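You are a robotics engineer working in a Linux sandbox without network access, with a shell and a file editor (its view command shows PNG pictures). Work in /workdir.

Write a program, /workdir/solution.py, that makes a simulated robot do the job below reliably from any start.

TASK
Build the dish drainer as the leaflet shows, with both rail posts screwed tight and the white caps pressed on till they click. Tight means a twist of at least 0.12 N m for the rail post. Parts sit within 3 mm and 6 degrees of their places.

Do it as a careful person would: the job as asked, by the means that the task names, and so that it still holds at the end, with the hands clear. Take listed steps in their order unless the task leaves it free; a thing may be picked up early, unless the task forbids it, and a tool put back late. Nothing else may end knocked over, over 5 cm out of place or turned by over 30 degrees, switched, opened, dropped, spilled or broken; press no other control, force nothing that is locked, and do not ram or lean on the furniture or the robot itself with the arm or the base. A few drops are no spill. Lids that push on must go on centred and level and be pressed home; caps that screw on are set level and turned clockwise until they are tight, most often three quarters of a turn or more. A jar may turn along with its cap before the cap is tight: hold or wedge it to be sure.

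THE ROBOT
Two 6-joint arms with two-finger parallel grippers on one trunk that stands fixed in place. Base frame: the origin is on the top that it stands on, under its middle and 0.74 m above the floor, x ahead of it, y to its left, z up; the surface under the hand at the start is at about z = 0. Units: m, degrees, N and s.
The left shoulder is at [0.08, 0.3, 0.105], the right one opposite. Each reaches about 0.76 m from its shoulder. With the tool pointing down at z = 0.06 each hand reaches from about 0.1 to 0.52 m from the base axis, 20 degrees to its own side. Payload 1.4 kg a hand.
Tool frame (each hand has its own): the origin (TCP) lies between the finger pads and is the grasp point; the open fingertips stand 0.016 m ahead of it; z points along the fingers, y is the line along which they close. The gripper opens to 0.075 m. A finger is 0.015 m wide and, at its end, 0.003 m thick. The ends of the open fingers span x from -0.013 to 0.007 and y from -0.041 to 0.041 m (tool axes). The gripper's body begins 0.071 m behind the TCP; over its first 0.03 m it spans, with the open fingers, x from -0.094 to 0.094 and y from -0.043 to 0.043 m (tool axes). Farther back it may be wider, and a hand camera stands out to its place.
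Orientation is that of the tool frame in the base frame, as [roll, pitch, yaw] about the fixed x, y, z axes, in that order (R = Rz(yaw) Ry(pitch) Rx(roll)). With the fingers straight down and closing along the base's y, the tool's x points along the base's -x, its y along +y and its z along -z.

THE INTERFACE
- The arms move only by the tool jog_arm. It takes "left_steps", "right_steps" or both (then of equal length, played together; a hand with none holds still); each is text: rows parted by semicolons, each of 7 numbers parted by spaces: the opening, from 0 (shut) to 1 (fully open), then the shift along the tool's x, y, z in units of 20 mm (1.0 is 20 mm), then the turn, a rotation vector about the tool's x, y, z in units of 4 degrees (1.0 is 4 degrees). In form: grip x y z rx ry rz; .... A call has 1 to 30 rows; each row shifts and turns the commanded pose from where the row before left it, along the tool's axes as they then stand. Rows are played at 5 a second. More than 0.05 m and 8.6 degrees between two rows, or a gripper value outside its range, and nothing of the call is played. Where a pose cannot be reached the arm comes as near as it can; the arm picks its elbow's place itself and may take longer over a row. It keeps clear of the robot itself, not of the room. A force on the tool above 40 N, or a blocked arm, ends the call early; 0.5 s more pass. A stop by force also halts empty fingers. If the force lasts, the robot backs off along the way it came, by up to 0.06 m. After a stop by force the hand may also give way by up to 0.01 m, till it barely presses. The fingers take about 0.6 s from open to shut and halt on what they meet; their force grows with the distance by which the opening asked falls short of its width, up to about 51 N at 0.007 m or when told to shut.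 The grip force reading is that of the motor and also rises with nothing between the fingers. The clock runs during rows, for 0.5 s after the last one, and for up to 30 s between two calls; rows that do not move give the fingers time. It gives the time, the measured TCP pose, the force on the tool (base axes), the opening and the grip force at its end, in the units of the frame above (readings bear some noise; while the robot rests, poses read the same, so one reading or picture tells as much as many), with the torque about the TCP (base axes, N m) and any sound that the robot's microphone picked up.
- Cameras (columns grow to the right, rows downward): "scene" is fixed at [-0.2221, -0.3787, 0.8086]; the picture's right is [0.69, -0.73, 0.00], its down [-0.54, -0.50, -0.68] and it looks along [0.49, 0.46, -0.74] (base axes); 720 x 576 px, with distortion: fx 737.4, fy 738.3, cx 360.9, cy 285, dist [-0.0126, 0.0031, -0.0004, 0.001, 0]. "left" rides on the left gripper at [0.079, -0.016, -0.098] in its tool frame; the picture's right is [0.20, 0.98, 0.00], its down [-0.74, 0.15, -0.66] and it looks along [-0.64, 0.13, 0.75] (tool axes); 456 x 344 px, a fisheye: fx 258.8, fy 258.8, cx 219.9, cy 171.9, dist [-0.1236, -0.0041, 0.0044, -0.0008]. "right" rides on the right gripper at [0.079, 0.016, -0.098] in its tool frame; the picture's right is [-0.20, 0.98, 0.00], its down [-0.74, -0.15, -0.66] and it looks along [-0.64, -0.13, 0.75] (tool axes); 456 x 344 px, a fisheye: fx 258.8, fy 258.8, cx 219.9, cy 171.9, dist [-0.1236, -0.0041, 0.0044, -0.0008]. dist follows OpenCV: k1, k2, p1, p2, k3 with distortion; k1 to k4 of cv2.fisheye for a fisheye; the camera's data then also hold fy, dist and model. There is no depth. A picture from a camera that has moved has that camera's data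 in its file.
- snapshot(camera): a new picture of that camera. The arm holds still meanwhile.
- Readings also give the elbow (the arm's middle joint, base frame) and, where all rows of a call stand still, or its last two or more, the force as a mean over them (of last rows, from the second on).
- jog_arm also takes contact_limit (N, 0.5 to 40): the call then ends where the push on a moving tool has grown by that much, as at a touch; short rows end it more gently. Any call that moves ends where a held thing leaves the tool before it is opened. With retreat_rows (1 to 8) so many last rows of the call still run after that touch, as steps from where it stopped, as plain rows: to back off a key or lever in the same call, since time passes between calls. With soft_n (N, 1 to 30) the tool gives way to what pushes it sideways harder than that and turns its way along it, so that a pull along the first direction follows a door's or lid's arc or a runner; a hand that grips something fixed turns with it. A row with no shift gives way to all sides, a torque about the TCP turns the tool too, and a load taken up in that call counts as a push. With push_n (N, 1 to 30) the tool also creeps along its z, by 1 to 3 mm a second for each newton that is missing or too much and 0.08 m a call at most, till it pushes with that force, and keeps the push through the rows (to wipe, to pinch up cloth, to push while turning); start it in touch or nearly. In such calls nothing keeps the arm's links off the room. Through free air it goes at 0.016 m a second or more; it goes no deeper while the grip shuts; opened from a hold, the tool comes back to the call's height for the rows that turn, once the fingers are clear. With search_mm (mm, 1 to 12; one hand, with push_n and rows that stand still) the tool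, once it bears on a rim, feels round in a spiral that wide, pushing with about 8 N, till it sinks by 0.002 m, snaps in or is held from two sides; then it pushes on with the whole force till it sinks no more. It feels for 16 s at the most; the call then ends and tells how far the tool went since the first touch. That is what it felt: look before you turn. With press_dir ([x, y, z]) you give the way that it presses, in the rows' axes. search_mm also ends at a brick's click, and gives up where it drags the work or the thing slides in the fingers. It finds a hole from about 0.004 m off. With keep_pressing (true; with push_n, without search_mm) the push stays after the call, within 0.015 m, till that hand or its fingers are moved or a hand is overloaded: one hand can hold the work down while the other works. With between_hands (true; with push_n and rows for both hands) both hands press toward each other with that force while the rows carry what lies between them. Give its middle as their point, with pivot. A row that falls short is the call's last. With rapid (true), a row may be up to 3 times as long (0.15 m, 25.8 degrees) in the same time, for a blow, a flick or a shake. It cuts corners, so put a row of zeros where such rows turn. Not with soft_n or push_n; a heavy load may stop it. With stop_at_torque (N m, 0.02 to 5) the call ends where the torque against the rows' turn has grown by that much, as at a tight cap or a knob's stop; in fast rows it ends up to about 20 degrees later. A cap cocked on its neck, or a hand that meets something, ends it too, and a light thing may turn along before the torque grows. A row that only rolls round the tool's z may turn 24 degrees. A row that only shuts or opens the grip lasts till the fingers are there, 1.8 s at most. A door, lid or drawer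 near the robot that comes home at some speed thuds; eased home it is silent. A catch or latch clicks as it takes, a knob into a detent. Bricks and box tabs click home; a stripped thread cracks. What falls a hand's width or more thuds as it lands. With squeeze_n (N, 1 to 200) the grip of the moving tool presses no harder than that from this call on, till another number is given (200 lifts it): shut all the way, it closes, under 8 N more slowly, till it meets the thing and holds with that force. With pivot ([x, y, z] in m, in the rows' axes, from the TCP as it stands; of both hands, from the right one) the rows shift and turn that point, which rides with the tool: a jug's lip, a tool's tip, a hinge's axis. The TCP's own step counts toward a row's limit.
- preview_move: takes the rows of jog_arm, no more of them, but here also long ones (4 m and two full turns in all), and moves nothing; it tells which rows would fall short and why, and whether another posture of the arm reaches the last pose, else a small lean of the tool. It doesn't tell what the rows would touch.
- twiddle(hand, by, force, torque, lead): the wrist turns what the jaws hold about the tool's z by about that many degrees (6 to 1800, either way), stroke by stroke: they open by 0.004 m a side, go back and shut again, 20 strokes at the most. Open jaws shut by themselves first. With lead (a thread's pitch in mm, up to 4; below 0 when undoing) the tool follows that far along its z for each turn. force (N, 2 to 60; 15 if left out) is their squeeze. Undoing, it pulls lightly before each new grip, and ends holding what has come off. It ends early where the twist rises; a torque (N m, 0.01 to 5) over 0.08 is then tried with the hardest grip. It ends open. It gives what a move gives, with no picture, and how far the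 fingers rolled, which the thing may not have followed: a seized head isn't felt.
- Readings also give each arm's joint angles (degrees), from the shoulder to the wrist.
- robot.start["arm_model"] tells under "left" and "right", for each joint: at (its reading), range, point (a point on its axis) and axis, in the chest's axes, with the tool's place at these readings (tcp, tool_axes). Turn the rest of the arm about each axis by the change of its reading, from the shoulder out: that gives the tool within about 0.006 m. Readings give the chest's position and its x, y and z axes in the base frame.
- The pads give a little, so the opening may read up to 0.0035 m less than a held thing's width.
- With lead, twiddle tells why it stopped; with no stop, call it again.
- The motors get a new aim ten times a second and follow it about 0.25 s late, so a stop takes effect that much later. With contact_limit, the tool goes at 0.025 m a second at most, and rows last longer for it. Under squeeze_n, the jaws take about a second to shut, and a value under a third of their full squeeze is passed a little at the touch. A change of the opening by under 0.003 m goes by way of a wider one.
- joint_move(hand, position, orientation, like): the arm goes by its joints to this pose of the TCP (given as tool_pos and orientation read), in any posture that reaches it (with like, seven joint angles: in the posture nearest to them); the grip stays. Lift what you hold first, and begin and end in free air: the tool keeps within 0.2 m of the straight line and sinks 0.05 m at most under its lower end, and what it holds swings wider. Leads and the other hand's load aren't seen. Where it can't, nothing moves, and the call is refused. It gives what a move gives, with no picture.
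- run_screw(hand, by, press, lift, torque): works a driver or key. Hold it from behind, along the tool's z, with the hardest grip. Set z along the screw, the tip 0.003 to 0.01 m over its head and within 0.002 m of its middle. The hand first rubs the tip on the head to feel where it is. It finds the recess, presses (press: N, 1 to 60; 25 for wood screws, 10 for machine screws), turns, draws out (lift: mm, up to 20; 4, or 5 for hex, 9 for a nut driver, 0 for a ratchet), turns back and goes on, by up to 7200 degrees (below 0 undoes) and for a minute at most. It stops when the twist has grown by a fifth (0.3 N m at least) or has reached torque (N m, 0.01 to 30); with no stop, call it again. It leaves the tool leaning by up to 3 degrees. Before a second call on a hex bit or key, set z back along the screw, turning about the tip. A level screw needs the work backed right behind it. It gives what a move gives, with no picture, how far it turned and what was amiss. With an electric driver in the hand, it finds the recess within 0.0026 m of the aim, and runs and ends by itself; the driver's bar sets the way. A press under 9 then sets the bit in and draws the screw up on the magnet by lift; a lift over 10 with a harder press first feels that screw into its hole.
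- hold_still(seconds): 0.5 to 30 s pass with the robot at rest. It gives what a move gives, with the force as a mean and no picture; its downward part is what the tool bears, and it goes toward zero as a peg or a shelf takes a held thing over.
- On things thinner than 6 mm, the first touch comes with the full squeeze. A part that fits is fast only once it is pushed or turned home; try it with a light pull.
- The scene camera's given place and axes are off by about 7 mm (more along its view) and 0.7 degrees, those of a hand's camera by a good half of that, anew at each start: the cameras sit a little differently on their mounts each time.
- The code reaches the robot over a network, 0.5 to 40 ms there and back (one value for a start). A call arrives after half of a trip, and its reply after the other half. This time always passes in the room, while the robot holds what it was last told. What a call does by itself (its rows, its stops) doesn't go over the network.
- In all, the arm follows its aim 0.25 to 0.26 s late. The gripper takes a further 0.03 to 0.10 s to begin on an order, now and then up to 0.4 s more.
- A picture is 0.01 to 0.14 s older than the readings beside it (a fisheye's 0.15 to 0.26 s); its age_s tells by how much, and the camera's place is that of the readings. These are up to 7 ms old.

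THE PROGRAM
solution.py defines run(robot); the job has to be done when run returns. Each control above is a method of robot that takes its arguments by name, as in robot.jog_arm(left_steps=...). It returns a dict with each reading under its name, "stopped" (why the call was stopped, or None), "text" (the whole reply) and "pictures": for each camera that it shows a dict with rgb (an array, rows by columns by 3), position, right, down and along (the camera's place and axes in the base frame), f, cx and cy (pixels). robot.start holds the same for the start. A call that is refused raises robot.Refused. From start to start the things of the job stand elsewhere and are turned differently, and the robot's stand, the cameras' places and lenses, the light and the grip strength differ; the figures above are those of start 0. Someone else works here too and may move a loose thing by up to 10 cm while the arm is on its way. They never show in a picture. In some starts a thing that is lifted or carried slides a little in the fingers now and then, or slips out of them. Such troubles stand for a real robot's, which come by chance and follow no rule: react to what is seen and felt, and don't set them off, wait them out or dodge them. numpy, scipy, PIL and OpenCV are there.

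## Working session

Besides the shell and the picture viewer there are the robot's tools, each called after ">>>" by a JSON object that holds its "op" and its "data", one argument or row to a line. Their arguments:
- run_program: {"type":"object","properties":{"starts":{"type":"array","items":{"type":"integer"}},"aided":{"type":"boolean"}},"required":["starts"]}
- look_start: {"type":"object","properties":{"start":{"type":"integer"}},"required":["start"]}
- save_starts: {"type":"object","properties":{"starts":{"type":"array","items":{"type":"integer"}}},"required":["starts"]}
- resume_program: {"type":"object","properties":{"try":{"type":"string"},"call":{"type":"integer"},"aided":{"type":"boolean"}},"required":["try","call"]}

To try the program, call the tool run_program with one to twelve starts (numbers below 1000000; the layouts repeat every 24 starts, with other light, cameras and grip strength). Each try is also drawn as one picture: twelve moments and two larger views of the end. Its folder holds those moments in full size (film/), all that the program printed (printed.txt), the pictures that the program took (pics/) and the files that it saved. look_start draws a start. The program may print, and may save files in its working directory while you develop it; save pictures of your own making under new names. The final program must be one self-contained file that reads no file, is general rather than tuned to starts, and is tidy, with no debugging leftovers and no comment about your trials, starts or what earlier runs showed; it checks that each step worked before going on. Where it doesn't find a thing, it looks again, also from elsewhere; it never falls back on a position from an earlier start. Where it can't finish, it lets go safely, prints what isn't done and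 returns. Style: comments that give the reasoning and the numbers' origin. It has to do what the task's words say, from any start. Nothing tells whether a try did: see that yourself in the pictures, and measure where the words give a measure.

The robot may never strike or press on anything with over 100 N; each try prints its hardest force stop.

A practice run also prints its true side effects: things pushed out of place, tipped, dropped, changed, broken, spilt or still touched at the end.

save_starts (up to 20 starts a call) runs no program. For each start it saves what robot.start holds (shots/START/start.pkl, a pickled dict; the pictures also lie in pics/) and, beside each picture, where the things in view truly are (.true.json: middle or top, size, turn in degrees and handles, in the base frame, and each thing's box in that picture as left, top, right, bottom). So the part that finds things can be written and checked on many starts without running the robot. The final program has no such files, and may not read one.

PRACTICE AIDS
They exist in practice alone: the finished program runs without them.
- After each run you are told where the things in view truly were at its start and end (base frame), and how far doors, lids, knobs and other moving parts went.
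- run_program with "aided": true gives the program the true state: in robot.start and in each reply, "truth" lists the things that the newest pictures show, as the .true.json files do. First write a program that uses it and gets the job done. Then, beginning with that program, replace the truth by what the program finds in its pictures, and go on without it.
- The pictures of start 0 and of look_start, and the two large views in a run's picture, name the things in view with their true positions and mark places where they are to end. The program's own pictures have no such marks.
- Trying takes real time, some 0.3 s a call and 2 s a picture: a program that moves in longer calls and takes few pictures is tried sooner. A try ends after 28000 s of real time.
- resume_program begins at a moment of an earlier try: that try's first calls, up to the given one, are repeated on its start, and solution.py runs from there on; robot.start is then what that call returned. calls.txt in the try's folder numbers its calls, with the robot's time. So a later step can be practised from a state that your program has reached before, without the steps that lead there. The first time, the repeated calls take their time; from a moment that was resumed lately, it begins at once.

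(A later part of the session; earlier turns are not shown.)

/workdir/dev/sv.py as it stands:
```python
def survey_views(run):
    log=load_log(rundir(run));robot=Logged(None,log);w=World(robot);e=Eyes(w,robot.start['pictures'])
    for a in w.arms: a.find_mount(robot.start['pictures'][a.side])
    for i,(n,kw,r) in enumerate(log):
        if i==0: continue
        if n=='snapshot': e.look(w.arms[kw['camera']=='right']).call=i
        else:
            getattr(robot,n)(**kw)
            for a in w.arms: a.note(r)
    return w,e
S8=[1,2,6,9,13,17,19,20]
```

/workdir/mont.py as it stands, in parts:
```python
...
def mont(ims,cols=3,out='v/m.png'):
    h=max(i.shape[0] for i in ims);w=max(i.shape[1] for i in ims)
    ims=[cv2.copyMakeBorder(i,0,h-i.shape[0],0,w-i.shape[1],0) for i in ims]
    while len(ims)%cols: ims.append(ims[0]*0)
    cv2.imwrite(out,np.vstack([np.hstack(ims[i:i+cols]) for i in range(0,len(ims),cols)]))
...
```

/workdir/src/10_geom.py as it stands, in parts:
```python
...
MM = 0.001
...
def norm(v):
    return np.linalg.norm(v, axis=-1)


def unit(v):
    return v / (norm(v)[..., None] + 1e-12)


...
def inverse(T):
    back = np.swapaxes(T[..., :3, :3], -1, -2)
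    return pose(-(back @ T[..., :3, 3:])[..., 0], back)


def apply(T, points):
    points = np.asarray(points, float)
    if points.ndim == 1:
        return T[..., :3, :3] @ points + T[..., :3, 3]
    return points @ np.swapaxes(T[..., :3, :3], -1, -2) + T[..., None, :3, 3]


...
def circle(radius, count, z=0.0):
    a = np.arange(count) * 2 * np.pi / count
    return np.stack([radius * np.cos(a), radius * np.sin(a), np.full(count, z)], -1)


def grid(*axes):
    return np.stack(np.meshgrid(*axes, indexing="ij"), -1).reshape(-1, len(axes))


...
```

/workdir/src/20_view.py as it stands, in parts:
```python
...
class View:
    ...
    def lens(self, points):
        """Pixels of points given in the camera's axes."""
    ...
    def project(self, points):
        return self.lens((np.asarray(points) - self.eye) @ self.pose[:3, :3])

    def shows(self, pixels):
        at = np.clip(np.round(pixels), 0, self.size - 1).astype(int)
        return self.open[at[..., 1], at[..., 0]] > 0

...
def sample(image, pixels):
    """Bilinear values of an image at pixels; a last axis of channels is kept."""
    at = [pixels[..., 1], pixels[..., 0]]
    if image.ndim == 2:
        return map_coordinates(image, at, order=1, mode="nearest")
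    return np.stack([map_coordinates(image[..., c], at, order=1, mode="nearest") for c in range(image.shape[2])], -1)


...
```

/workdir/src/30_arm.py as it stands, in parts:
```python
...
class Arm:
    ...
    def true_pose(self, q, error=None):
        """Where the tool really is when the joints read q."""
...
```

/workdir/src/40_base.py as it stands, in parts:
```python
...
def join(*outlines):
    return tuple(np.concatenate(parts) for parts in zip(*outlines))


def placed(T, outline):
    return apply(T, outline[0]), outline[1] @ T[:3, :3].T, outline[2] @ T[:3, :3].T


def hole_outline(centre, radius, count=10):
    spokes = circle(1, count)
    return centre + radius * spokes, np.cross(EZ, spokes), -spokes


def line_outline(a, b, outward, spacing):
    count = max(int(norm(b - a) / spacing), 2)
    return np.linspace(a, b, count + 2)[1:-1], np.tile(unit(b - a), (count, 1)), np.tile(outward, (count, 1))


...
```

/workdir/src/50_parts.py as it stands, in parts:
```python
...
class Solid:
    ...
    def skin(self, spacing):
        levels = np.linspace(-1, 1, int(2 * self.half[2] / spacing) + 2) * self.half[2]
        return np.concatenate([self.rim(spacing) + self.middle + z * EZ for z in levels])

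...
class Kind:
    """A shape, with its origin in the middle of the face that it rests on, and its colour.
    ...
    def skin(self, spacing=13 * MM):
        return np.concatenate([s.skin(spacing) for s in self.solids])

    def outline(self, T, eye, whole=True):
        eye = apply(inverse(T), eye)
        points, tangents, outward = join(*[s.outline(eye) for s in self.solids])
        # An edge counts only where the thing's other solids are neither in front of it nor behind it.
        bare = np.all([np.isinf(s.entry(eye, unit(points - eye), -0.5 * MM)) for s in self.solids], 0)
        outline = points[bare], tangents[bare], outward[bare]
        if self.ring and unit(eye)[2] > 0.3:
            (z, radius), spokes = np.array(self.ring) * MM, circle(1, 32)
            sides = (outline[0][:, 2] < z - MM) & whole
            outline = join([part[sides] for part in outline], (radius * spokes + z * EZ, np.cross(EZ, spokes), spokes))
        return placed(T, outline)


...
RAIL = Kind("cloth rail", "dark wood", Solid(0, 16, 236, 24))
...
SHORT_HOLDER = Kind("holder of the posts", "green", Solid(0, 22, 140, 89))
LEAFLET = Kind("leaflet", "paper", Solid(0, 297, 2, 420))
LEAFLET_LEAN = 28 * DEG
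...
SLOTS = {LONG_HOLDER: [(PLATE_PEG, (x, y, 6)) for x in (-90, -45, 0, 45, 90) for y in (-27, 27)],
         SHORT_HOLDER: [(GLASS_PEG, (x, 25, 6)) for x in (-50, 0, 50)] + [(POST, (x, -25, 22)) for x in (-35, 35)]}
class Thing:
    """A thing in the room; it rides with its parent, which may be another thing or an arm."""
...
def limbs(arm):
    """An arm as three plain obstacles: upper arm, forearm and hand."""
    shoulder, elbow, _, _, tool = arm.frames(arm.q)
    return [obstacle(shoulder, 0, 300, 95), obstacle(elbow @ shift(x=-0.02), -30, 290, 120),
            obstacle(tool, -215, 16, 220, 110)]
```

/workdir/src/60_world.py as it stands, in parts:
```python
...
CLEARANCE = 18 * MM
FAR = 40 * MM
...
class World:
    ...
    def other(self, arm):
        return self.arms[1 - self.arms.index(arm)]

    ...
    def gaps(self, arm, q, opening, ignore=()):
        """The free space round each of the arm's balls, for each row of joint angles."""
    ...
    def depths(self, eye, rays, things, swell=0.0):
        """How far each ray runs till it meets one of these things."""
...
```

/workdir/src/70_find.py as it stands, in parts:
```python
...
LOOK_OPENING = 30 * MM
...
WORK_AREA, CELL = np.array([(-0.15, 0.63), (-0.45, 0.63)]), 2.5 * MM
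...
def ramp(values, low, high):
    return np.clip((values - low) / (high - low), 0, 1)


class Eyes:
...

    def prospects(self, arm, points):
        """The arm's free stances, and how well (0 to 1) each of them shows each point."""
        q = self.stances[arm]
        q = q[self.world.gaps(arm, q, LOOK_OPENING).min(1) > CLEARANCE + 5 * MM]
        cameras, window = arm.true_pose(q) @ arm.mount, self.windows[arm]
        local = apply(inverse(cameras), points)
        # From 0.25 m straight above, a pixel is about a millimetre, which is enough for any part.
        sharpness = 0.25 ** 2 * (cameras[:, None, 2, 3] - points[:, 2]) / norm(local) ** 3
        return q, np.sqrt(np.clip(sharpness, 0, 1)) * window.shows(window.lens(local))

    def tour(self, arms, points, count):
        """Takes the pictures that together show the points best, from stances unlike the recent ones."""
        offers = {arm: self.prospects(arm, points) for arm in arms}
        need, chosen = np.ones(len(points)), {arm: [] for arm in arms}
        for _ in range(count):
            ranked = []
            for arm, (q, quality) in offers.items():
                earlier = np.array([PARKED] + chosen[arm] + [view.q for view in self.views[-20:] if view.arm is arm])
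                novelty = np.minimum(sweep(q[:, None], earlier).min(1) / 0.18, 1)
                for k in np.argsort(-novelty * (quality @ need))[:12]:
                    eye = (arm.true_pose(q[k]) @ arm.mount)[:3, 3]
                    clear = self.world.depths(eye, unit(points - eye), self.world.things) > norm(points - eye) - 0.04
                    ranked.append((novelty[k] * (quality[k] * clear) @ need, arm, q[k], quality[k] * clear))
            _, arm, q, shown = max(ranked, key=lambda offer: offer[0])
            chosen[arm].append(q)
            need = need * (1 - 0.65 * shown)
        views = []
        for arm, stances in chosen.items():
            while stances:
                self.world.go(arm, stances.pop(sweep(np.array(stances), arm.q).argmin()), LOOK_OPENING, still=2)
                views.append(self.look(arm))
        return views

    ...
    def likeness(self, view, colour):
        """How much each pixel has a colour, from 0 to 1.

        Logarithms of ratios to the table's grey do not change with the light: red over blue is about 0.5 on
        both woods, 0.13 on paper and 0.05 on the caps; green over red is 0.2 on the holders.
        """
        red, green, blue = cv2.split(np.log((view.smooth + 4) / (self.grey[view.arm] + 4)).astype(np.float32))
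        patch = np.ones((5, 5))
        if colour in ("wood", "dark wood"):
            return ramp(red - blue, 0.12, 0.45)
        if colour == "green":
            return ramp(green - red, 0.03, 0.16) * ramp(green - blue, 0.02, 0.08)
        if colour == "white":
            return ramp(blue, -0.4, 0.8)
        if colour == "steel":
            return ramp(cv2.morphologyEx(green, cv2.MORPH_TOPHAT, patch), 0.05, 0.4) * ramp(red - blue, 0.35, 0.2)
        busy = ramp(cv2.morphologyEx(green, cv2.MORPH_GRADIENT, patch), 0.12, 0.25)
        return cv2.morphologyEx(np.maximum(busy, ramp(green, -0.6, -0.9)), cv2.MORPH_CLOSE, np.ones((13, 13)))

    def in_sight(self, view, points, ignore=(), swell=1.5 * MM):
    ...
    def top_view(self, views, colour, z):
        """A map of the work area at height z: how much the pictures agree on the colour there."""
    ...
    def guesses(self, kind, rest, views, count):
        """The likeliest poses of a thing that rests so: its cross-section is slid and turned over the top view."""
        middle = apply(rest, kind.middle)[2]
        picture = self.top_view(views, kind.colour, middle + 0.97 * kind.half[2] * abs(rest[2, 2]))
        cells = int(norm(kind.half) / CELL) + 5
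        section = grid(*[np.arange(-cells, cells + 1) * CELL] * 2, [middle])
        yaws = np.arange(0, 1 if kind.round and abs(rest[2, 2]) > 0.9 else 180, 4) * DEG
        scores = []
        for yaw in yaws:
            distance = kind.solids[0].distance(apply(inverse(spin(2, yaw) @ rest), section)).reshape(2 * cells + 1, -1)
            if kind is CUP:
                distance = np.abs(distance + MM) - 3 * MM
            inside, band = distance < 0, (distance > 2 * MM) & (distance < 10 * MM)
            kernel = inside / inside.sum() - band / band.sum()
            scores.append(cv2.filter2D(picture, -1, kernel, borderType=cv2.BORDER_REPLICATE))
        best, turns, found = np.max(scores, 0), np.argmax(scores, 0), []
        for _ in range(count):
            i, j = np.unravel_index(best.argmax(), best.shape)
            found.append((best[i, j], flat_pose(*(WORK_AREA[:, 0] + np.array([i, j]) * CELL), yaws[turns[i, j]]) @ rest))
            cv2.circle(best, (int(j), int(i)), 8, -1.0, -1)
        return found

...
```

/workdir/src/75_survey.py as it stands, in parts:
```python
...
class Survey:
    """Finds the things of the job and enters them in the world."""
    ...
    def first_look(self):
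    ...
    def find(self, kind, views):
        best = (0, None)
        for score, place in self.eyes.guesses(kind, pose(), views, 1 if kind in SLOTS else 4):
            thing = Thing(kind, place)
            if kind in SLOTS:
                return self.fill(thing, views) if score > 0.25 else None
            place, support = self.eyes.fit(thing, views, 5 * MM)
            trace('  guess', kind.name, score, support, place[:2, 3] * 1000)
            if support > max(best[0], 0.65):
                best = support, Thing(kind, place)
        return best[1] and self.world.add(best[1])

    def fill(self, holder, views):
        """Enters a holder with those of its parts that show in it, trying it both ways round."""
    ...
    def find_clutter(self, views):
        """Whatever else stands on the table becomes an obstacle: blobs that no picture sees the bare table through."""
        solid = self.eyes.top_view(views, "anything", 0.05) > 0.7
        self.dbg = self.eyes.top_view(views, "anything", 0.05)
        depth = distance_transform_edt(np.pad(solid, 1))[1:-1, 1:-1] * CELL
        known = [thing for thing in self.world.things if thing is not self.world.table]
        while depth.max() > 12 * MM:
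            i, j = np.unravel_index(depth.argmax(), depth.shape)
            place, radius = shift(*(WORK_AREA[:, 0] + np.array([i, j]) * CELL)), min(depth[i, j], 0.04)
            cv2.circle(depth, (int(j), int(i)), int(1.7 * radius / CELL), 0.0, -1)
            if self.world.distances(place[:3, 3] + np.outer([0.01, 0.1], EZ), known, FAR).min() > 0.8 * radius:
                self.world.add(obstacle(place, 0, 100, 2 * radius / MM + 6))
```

```bash
cd /workdir && cat >> dev/sv.py <<'E'
def offline_survey(run):
    w,e=survey_views(run);V=e.views;e.views=[]
    def tour(arms,points,count):
        out=[V.pop(0) for _ in range(min(count,len(V)))]
        for v in out: v.pose=v.arm.true_pose(v.q)@v.arm.mount
        e.views+=out;return out
    e.tour=tour;s=Survey(w,e);s.first_look();return w,e,s
def plan_view(w,e,text=''):
    xs=np.arange(.68,-.16,-.002);ys=np.arange(.66,-.5,-.002);P=grid(xs,ys,[0.02]);st=[]
    for v in e.views:
        px=v.project(P);c=sample(v.rgb,px);c[~v.shows(px)]=np.nan;st.append(c)
    import warnings;warnings.simplefilter('ignore')
    im=np.nan_to_num(np.nanmedian(st,0)).reshape(len(xs),len(ys),3)[...,::-1].astype(np.uint8).copy();cv2.putText(im,str(text),(3,18),0,0.7,(0,255,255),2)
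    for t in w.things[1:]:
        p=apply(t.pose,t.kind.skin());px=np.stack([(.66-p[:,1])/.002,(.68-p[:,0])/.002],-1)
        cv2.polylines(im,[cv2.convexHull(np.round(px).astype(np.int32))],True,(0,0,255) if t.kind.colour is None else (255,255,0),1)
    return im
E
cat > /tmp/a.py <<'E'
exec(open('/workdir/dev/off.py').read());exec(open('/workdir/dev/sv.py').read())
ims=[]
for s in (8,9,11,16,22,23):
    print('start',s);w,e,sv=offline_survey(f'017_start{s}');ims.append(plan_view(w,e,s))
mont(ims,3)
E
python3 /tmp/a.py 2>&1 | grep -v "live" | awk '!/guess/ || /cup/ || ($(NF-3)>0.45||$(NF-2)>0.45 && $(NF-2)<1)' | cut -c5- | awk '!s[$0]++' | head -120
```

```text
t 8
 leaflet [0.43 0.17 0.  ] -0.65 0.11
   holder [348.43 501.3 ] 19.84 [0.74 0.9  0.81 0.85 0.77 0.88 0.8  0.81 0.9  0.83]
   holder [400.37 -96.56] 174.17 [0.39 0.11 0.37 0.34 0.31]
   holder [400.35 -96.6 ] 174.14 [0.81 0.85 0.94 0.87 0.94]
   guess cloth rail 0.79 0.95 [168.84 377.91]
   guess cloth rail 0.69 0.82 [168.53 369.8 ]
   guess cloth rail 0.68 0.89 [168.92 381.89]
   guess cloth rail 0.62 0.69 [167.18 330.58]
   guess cutlery cup 0.32 0.81 [104.45 -74.4 ]
   guess cutlery cup 0.06 0.41 [ 259.24 -316.4 ]
   guess cutlery cup 0.06 0.49 [ 229.95 -297.14]
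   guess cutlery cup 0.06 0.50 [ 461.34 -340.66]
   guess cap 0.32 0.99 [177.18  97.36]
   guess cap 0.30 0.95 [56.57 88.61]
   guess cap 0.29 0.88 [ 99.1  174.73]
   guess cap 0.21 0.33 [ 385.18 -211.4 ]
   guess cap 0.18 0.23 [ 284.43 -431.5 ]
t 9
 leaflet [ 0.51  0.15 -0.  ] -4.61 0.13
   holder [316.04 369.  ] 170.22 [0.89 0.47 0.96 0.82 0.86 0.87 0.91 0.86 0.86 0.78]
   holder [ 376.53 -141.09] -2.51 [0.76 0.73 0.92 0.85 0.96]
   holder [ 376.59 -141.1 ] -2.51 [0.46 0.23 0.43 0.4  0.35]
   guess cloth rail 0.74 0.96 [156.58  96.92]
   guess cloth rail 0.67 0.79 [155.13 119.85]
   guess cloth rail 0.64 0.81 [157.66  79.54]
   guess cloth rail 0.60 0.73 [154.43 129.34]
   guess cutlery cup 0.11 0.41 [ 232.29 -386.02]
   guess cutlery cup 0.07 0.39 [ 270.8  -417.71]
   guess cutlery cup 0.07 0.44 [ 254.06 -441.41]
   guess cutlery cup 0.06 0.43 [ 212.07 -354.16]
   guess cap 0.35 0.99 [ 227.97 -220.3 ]
   guess cap 0.32 0.99 [ 176.99 -169.32]
   guess cap 0.32 0.93 [ 93.13 -10.02]
   guess cap 0.22 0.38 [ 380.92 -325.9 ]
t 11
 leaflet [ 0.5   0.13 -0.  ] -0.40 0.20
   holder [310.96 359.72] 20.90 [0.76 0.94 0.83 0.92 0.83 0.95 0.88 0.92 0.94 0.93]
   holder [ 377.97 -184.52] 20.41 [0.85 0.92 0.96 0.9  0.94]
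   holder [ 377.89 -184.45] 20.44 [0.52 0.28 0.61 0.35 0.32]
   guess cloth rail 0.72 0.97 [123.84 295.45]
   guess cloth rail 0.63 0.86 [123.57 301.74]
   guess cloth rail 0.62 0.77 [124.09 282.51]
   guess cloth rail 0.56 0.67 [124.95 250.54]
   guess cutlery cup 0.29 0.87 [181.84 -96.93]
   guess cutlery cup 0.13 0.57 [ 239.73 -384.82]
   guess cutlery cup 0.08 0.57 [ 476.34 -407.28]
   guess cutlery cup 0.08 0.37 [ 288.2 -403.8]
   guess cap 0.33 0.97 [ 177.48 -230.1 ]
   guess cap 0.29 0.96 [200.9   86.79]
   guess cap 0.29 0.91 [139.47 -24.72]
   guess cap 0.23 0.46 [489.88  75.14]
t 16
 leaflet [ 0.45  0.19 -0.  ] -1.91 0.15
   holder [234.33 467.46] 161.57 [0.96 0.84 0.96 0.73 0.88 0.79 0.92 0.91 0.97 0.91]
   holder [360.56 -70.95] 7.29 [0.89 0.91 0.96 0.89 0.91]
   holder [360.6  -70.82] 7.38 [0.44 0.19 0.42 0.36 0.34]
   guess cloth rail 0.78 0.97 [214.05 191.15]
   guess cloth rail 0.71 0.85 [216.14 205.28]
   guess cloth rail 0.70 0.84 [212.35 180.27]
   guess cloth rail 0.64 0.78 [218.43 220.61]
   guess cutlery cup 0.27 0.88 [100.24  41.55]
   guess cutlery cup 0.08 0.52 [ 473.68 -427.52]
   guess cutlery cup 0.07 0.42 [ 233.96 -261.81]
   guess cutlery cup 0.07 0.47 [ 239.15 -300.89]
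   guess cap 0.34 0.94 [132.36 209.05]
   guess cap 0.30 0.97 [ 553.38 -116.41]
   guess cap 0.30 0.98 [ 218.66 -120.42]
   guess cap 0.21 0.45 [ 384.93 -212.5 ]
   guess cap 0.19 0.52 [ 394.02 -251.47]
   guess cap 0.19 0.48 [ 395.16 -233.49]
t 22
 leaflet [0.52 0.03 0.  ] -0.08 0.11
   holder [283.66 341.15] 17.59 [0.69 0.87 0.85 0.92 0.76 0.88 0.87 0.89 0.97 0.9 ]
   holder [ 368.5  -221.06] 168.96 [0.34 0.17 0.42 0.41 0.32]
   holder [ 368.21 -221.48] 169.31 [0.88 0.9  0.94 0.88 0.95]
   guess cloth rail 0.79 0.97 [244.77 104.44]
   guess cloth rail 0.72 0.84 [242.89 122.94]
   guess cloth rail 0.69 0.79 [246.24  90.83]
   guess cloth rail 0.66 0.74 [241.17 139.48]
   guess cutlery cup 0.19 0.54 [ 254.32 -433.2 ]
   guess cutlery cup 0.17 0.85 [ 150.8  -110.91]
   guess cutlery cup 0.12 0.37 [ 271.54 -385.59]
   guess cutlery cup 0.08 0.51 [546.45 -16.61]
   guess cap 0.31 0.94 [162.75 173.35]
   guess cap 0.30 0.98 [136.91 120.47]
   guess cap 0.30 0.52 [ 362.08 -420.48]
   guess cap 0.27 0.90 [116.57 -40.76]
t 23
 leaflet [0.47 0.09 0.  ] 0.68 0.19
   holder [413.95 374.65] -2.79 [0.74 0.92 0.86 0.85 0.83 0.9  0.82 0.91 0.95 0.91]
   holder [ 313.99 -175.9 ] 164.61 [0.33 0.11 0.43 0.35 0.31]
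   holder [ 313.99 -175.93] 164.64 [0.87 0.78 0.97 0.95 0.91]
   guess cloth rail 0.76 0.96 [132.47 109.53]
   guess cloth rail 0.67 0.82 [126.52 131.24]
   guess cloth rail 0.67 0.81 [138.32  88.79]
   guess cloth rail 0.61 0.72 [142.67  72.18]
   guess cutlery cup 0.22 0.80 [ 157.29 -200.39]
   guess cutlery cup 0.14 0.49 [ 229.58 -351.91]
   guess cutlery cup 0.09 0.43 [ 234.37 -371.03]
   guess cutlery cup 0.07 0.44 [ 408.27 -378.14]
   guess cap 0.31 0.99 [375.99 -80.11]
   guess cap 0.30 0.93 [226.09   8.93]
   guess cap 0.28 0.89 [ 61.45 -54.12]
   guess cap 0.15 0.28 [ 588.38 -108.5 ]
   guess cap 0.14 0.61 [472.02 289.51]
   guess cap 0.13 0.56 [ 228.95 -398.02]
```

View /workdir/v/m.png

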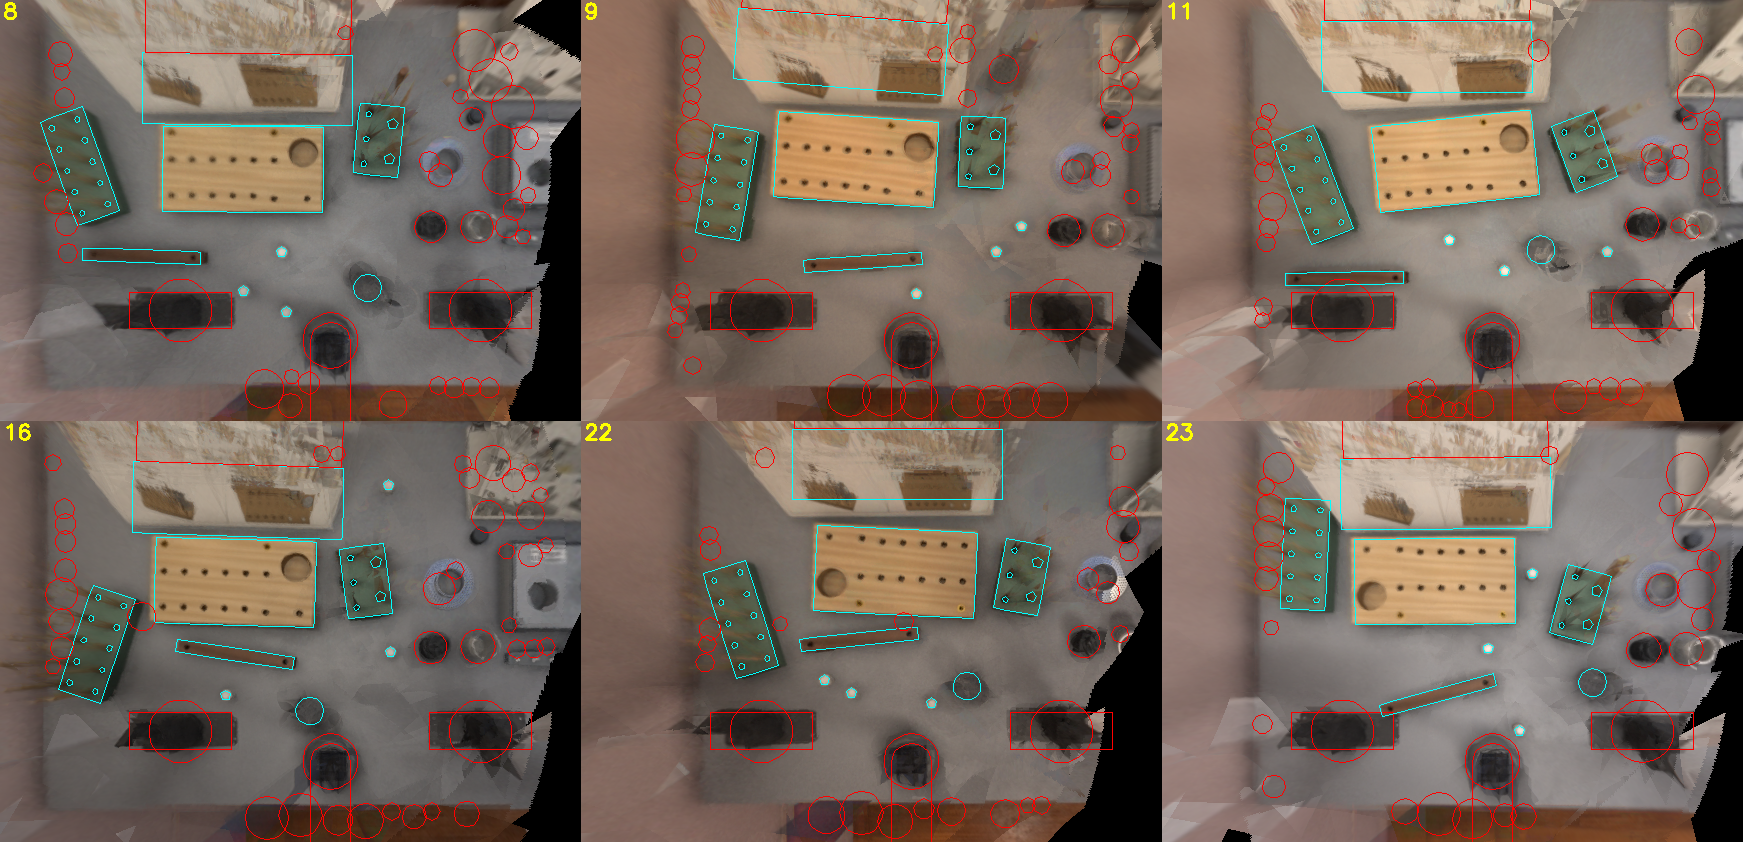

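```bash
cd /workdir && python3 - <<'E'
p='/workdir/src/50_parts.py';s=open(p).read()
s=s.replace('Kind("leaflet", "paper"','Kind("leaflet", "white"')
s=s.replace('''        return placed(T, outline)
''','''        if self is RAIL and whole and eye[2] > self.high:
            outline = join(outline, *[hole_outline(np.array([x, 0, self.high]), 5.75 * MM, 12) for x in (-0.1, 0.1)])
        return placed(T, outline)
''')
open(p,'w').write(s)
p='/workdir/src/40_base.py';s=open(p).read()
s=s.replace("count = max(int(norm(b - a) / spacing), 2)","count = max(int(norm(b - a) / spacing), 4)")
open(p,'w').write(s)
p='/workdir/src/70_find.py';s=open(p).read()
s=s.replace('''        return cv2.morphologyEx(np.maximum(busy, ramp(green, -0.6, -0.9)), cv2.MORPH_CLOSE, np.ones((13, 13)))
''','''        other = np.maximum(busy, ramp(green, -0.8, -1.1)) * ramp(np.abs(red - green), 0.15, 0.08)
        return cv2.morphologyEx(other, cv2.MORPH_CLOSE, np.ones((13, 13)))
''')
s=s.replace("cv2.circle(best, (int(j), int(i)), 8, -1.0, -1)","cv2.circle(best, (int(j), int(i)), int(max(kind.half.max(), 0.018) / CELL), -1.0, -1)")
s=s.replace('''    def prospects(self, arm, points):
        """The arm's free stances, and how well (0 to 1) each of them shows each point."""
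        q = self.stances[arm]
        q = q[self.world.gaps(arm, q, LOOK_OPENING).min(1) > CLEARANCE + 5 * MM]
        cameras, window = arm.true_pose(q) @ arm.mount, self.windows[arm]
        local = apply(inverse(cameras), points)
        # From 0.25 m straight above, a pixel is about a millimetre, which is enough for any part.
        sharpness = 0.25 ** 2 * (cameras[:, None, 2, 3] - points[:, 2]) / norm(local) ** 3
        return q, np.sqrt(np.clip(sharpness, 0, 1)) * window.shows(window.lens(local))

    def tour(self, arms, points, count):
        """Takes the pictures that together show the points best, from stances unlike the recent ones."""
        offers = {arm: self.prospects(arm, points) for arm in arms}
        need, chosen = np.ones(len(points)), {arm: [] for arm in arms}
''','''    def prospect(self, arm, q, points):
        """How well (0 to 1) each point shows from these joints. What stands in the way counts for a single stance."""
        camera, window = arm.true_pose(q) @ arm.mount, self.windows[arm]
        local, eye = apply(inverse(camera), points), camera[..., :3, 3]
        # From 0.25 m straight above, a pixel is about a millimetre, which is enough for any part.
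        sharpness = 0.25 ** 2 * (eye[..., 2:] - points[:, 2]) / norm(local) ** 3
        quality = np.sqrt(np.clip(sharpness, 0, 1)) * window.shows(window.lens(local))
        if q.ndim == 1:
            things = self.world.things + limbs(self.world.other(arm))
            quality *= self.world.depths(eye, unit(points - eye), things) > norm(local) - 0.025
        return quality

    def tour(self, arms, points, count, known=()):
        """Takes the pictures that add most to the known ones about the points, from stances unlike recent ones."""
        need, chosen, offers = np.ones(len(points)), {arm: [] for arm in arms}, {}
        for view in known:
            need *= 1 - 0.65 * self.prospect(view.arm, view.q, points)
        for arm in arms:
            q = self.stances[arm]
            q = q[self.world.gaps(arm, q, LOOK_OPENING).min(1) > CLEARANCE + 5 * MM]
            offers[arm] = q, self.prospect(arm, q, points)
''').replace('''                    eye = (arm.true_pose(q[k]) @ arm.mount)[:3, 3]
                    clear = self.world.depths(eye, unit(points - eye), self.world.things) > norm(points - eye) - 0.04
                    ranked.append((novelty[k] * (quality[k] * clear) @ need, arm, q[k], quality[k] * clear))
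''','''                    shown = self.prospect(arm, q[k], points)
                    ranked.append((novelty[k] * shown @ need, arm, q[k], shown))
''').replace("need = need * (1 - 0.65 * shown)","need *= 1 - 0.65 * shown")
open(p,'w').write(s)
p='/workdir/src/75_survey.py';s=open(p).read()
s=s.replace("1 if kind in SLOTS else 4)","1 if kind in SLOTS else 6)").replace('''        self.dbg = self.eyes.top_view(views, "anything", 0.05)\n''','')
s=s.replace("known, FAR).min() > 0.8 * radius:","known, 0.05).min() > 0.04:")
s=s.replace('''                best = support, Thing(kind, place)
''','''                best = support, Thing(kind, place)
            if support > 0.8:
                break
''')
open(p,'w').write(s)
E
python3 /tmp/a.py 2>&1 | grep -v "live\|holder\|cap" | cut -c5- 
```

```text
t 8
 leaflet [ 0.47  0.19 -0.  ] -0.28 0.74
   guess cloth rail 0.79 0.94 [168.84 378.05]
   guess cutlery cup 0.32 0.81 [104.45 -74.4 ]
t 9
 leaflet [0.48 0.11 0.  ] -2.15 0.74
   guess cloth rail 0.74 0.97 [156.62  96.92]
   guess cutlery cup 0.11 0.41 [ 232.29 -386.02]
   guess cutlery cup 0.07 0.39 [ 270.8  -417.71]
   guess cutlery cup 0.05 0.79 [ 531.41 -189.21]
   guess cutlery cup 0.05 0.49 [ 215.37 -426.94]
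   guess cutlery cup 0.05 0.41 [21.62 32.  ]
   guess cutlery cup 0.05 0.39 [ 223.47 -281.28]
t 11
 leaflet [0.48 0.1  0.  ] 2.41 0.63
   guess cloth rail 0.72 0.98 [123.75 295.62]
   guess cutlery cup 0.29 0.87 [181.84 -96.93]
t 16
 leaflet [0.48 0.21 0.  ] -1.67 0.72
   guess cloth rail 0.78 0.97 [214.07 191.23]
   guess cutlery cup 0.27 0.88 [100.24  41.55]
t 22
 leaflet [0.5  0.05 0.  ] 0.39 0.74
   guess cloth rail 0.79 0.96 [244.73 104.49]
   guess cutlery cup 0.19 0.54 [ 254.32 -433.2 ]
   guess cutlery cup 0.17 0.85 [ 150.8  -110.91]
t 23
 leaflet [0.47 0.09 0.  ] 0.29 0.69
   guess cloth rail 0.76 0.97 [132.36 109.62]
   guess cutlery cup 0.22 0.80 [ 157.29 -200.39]
```

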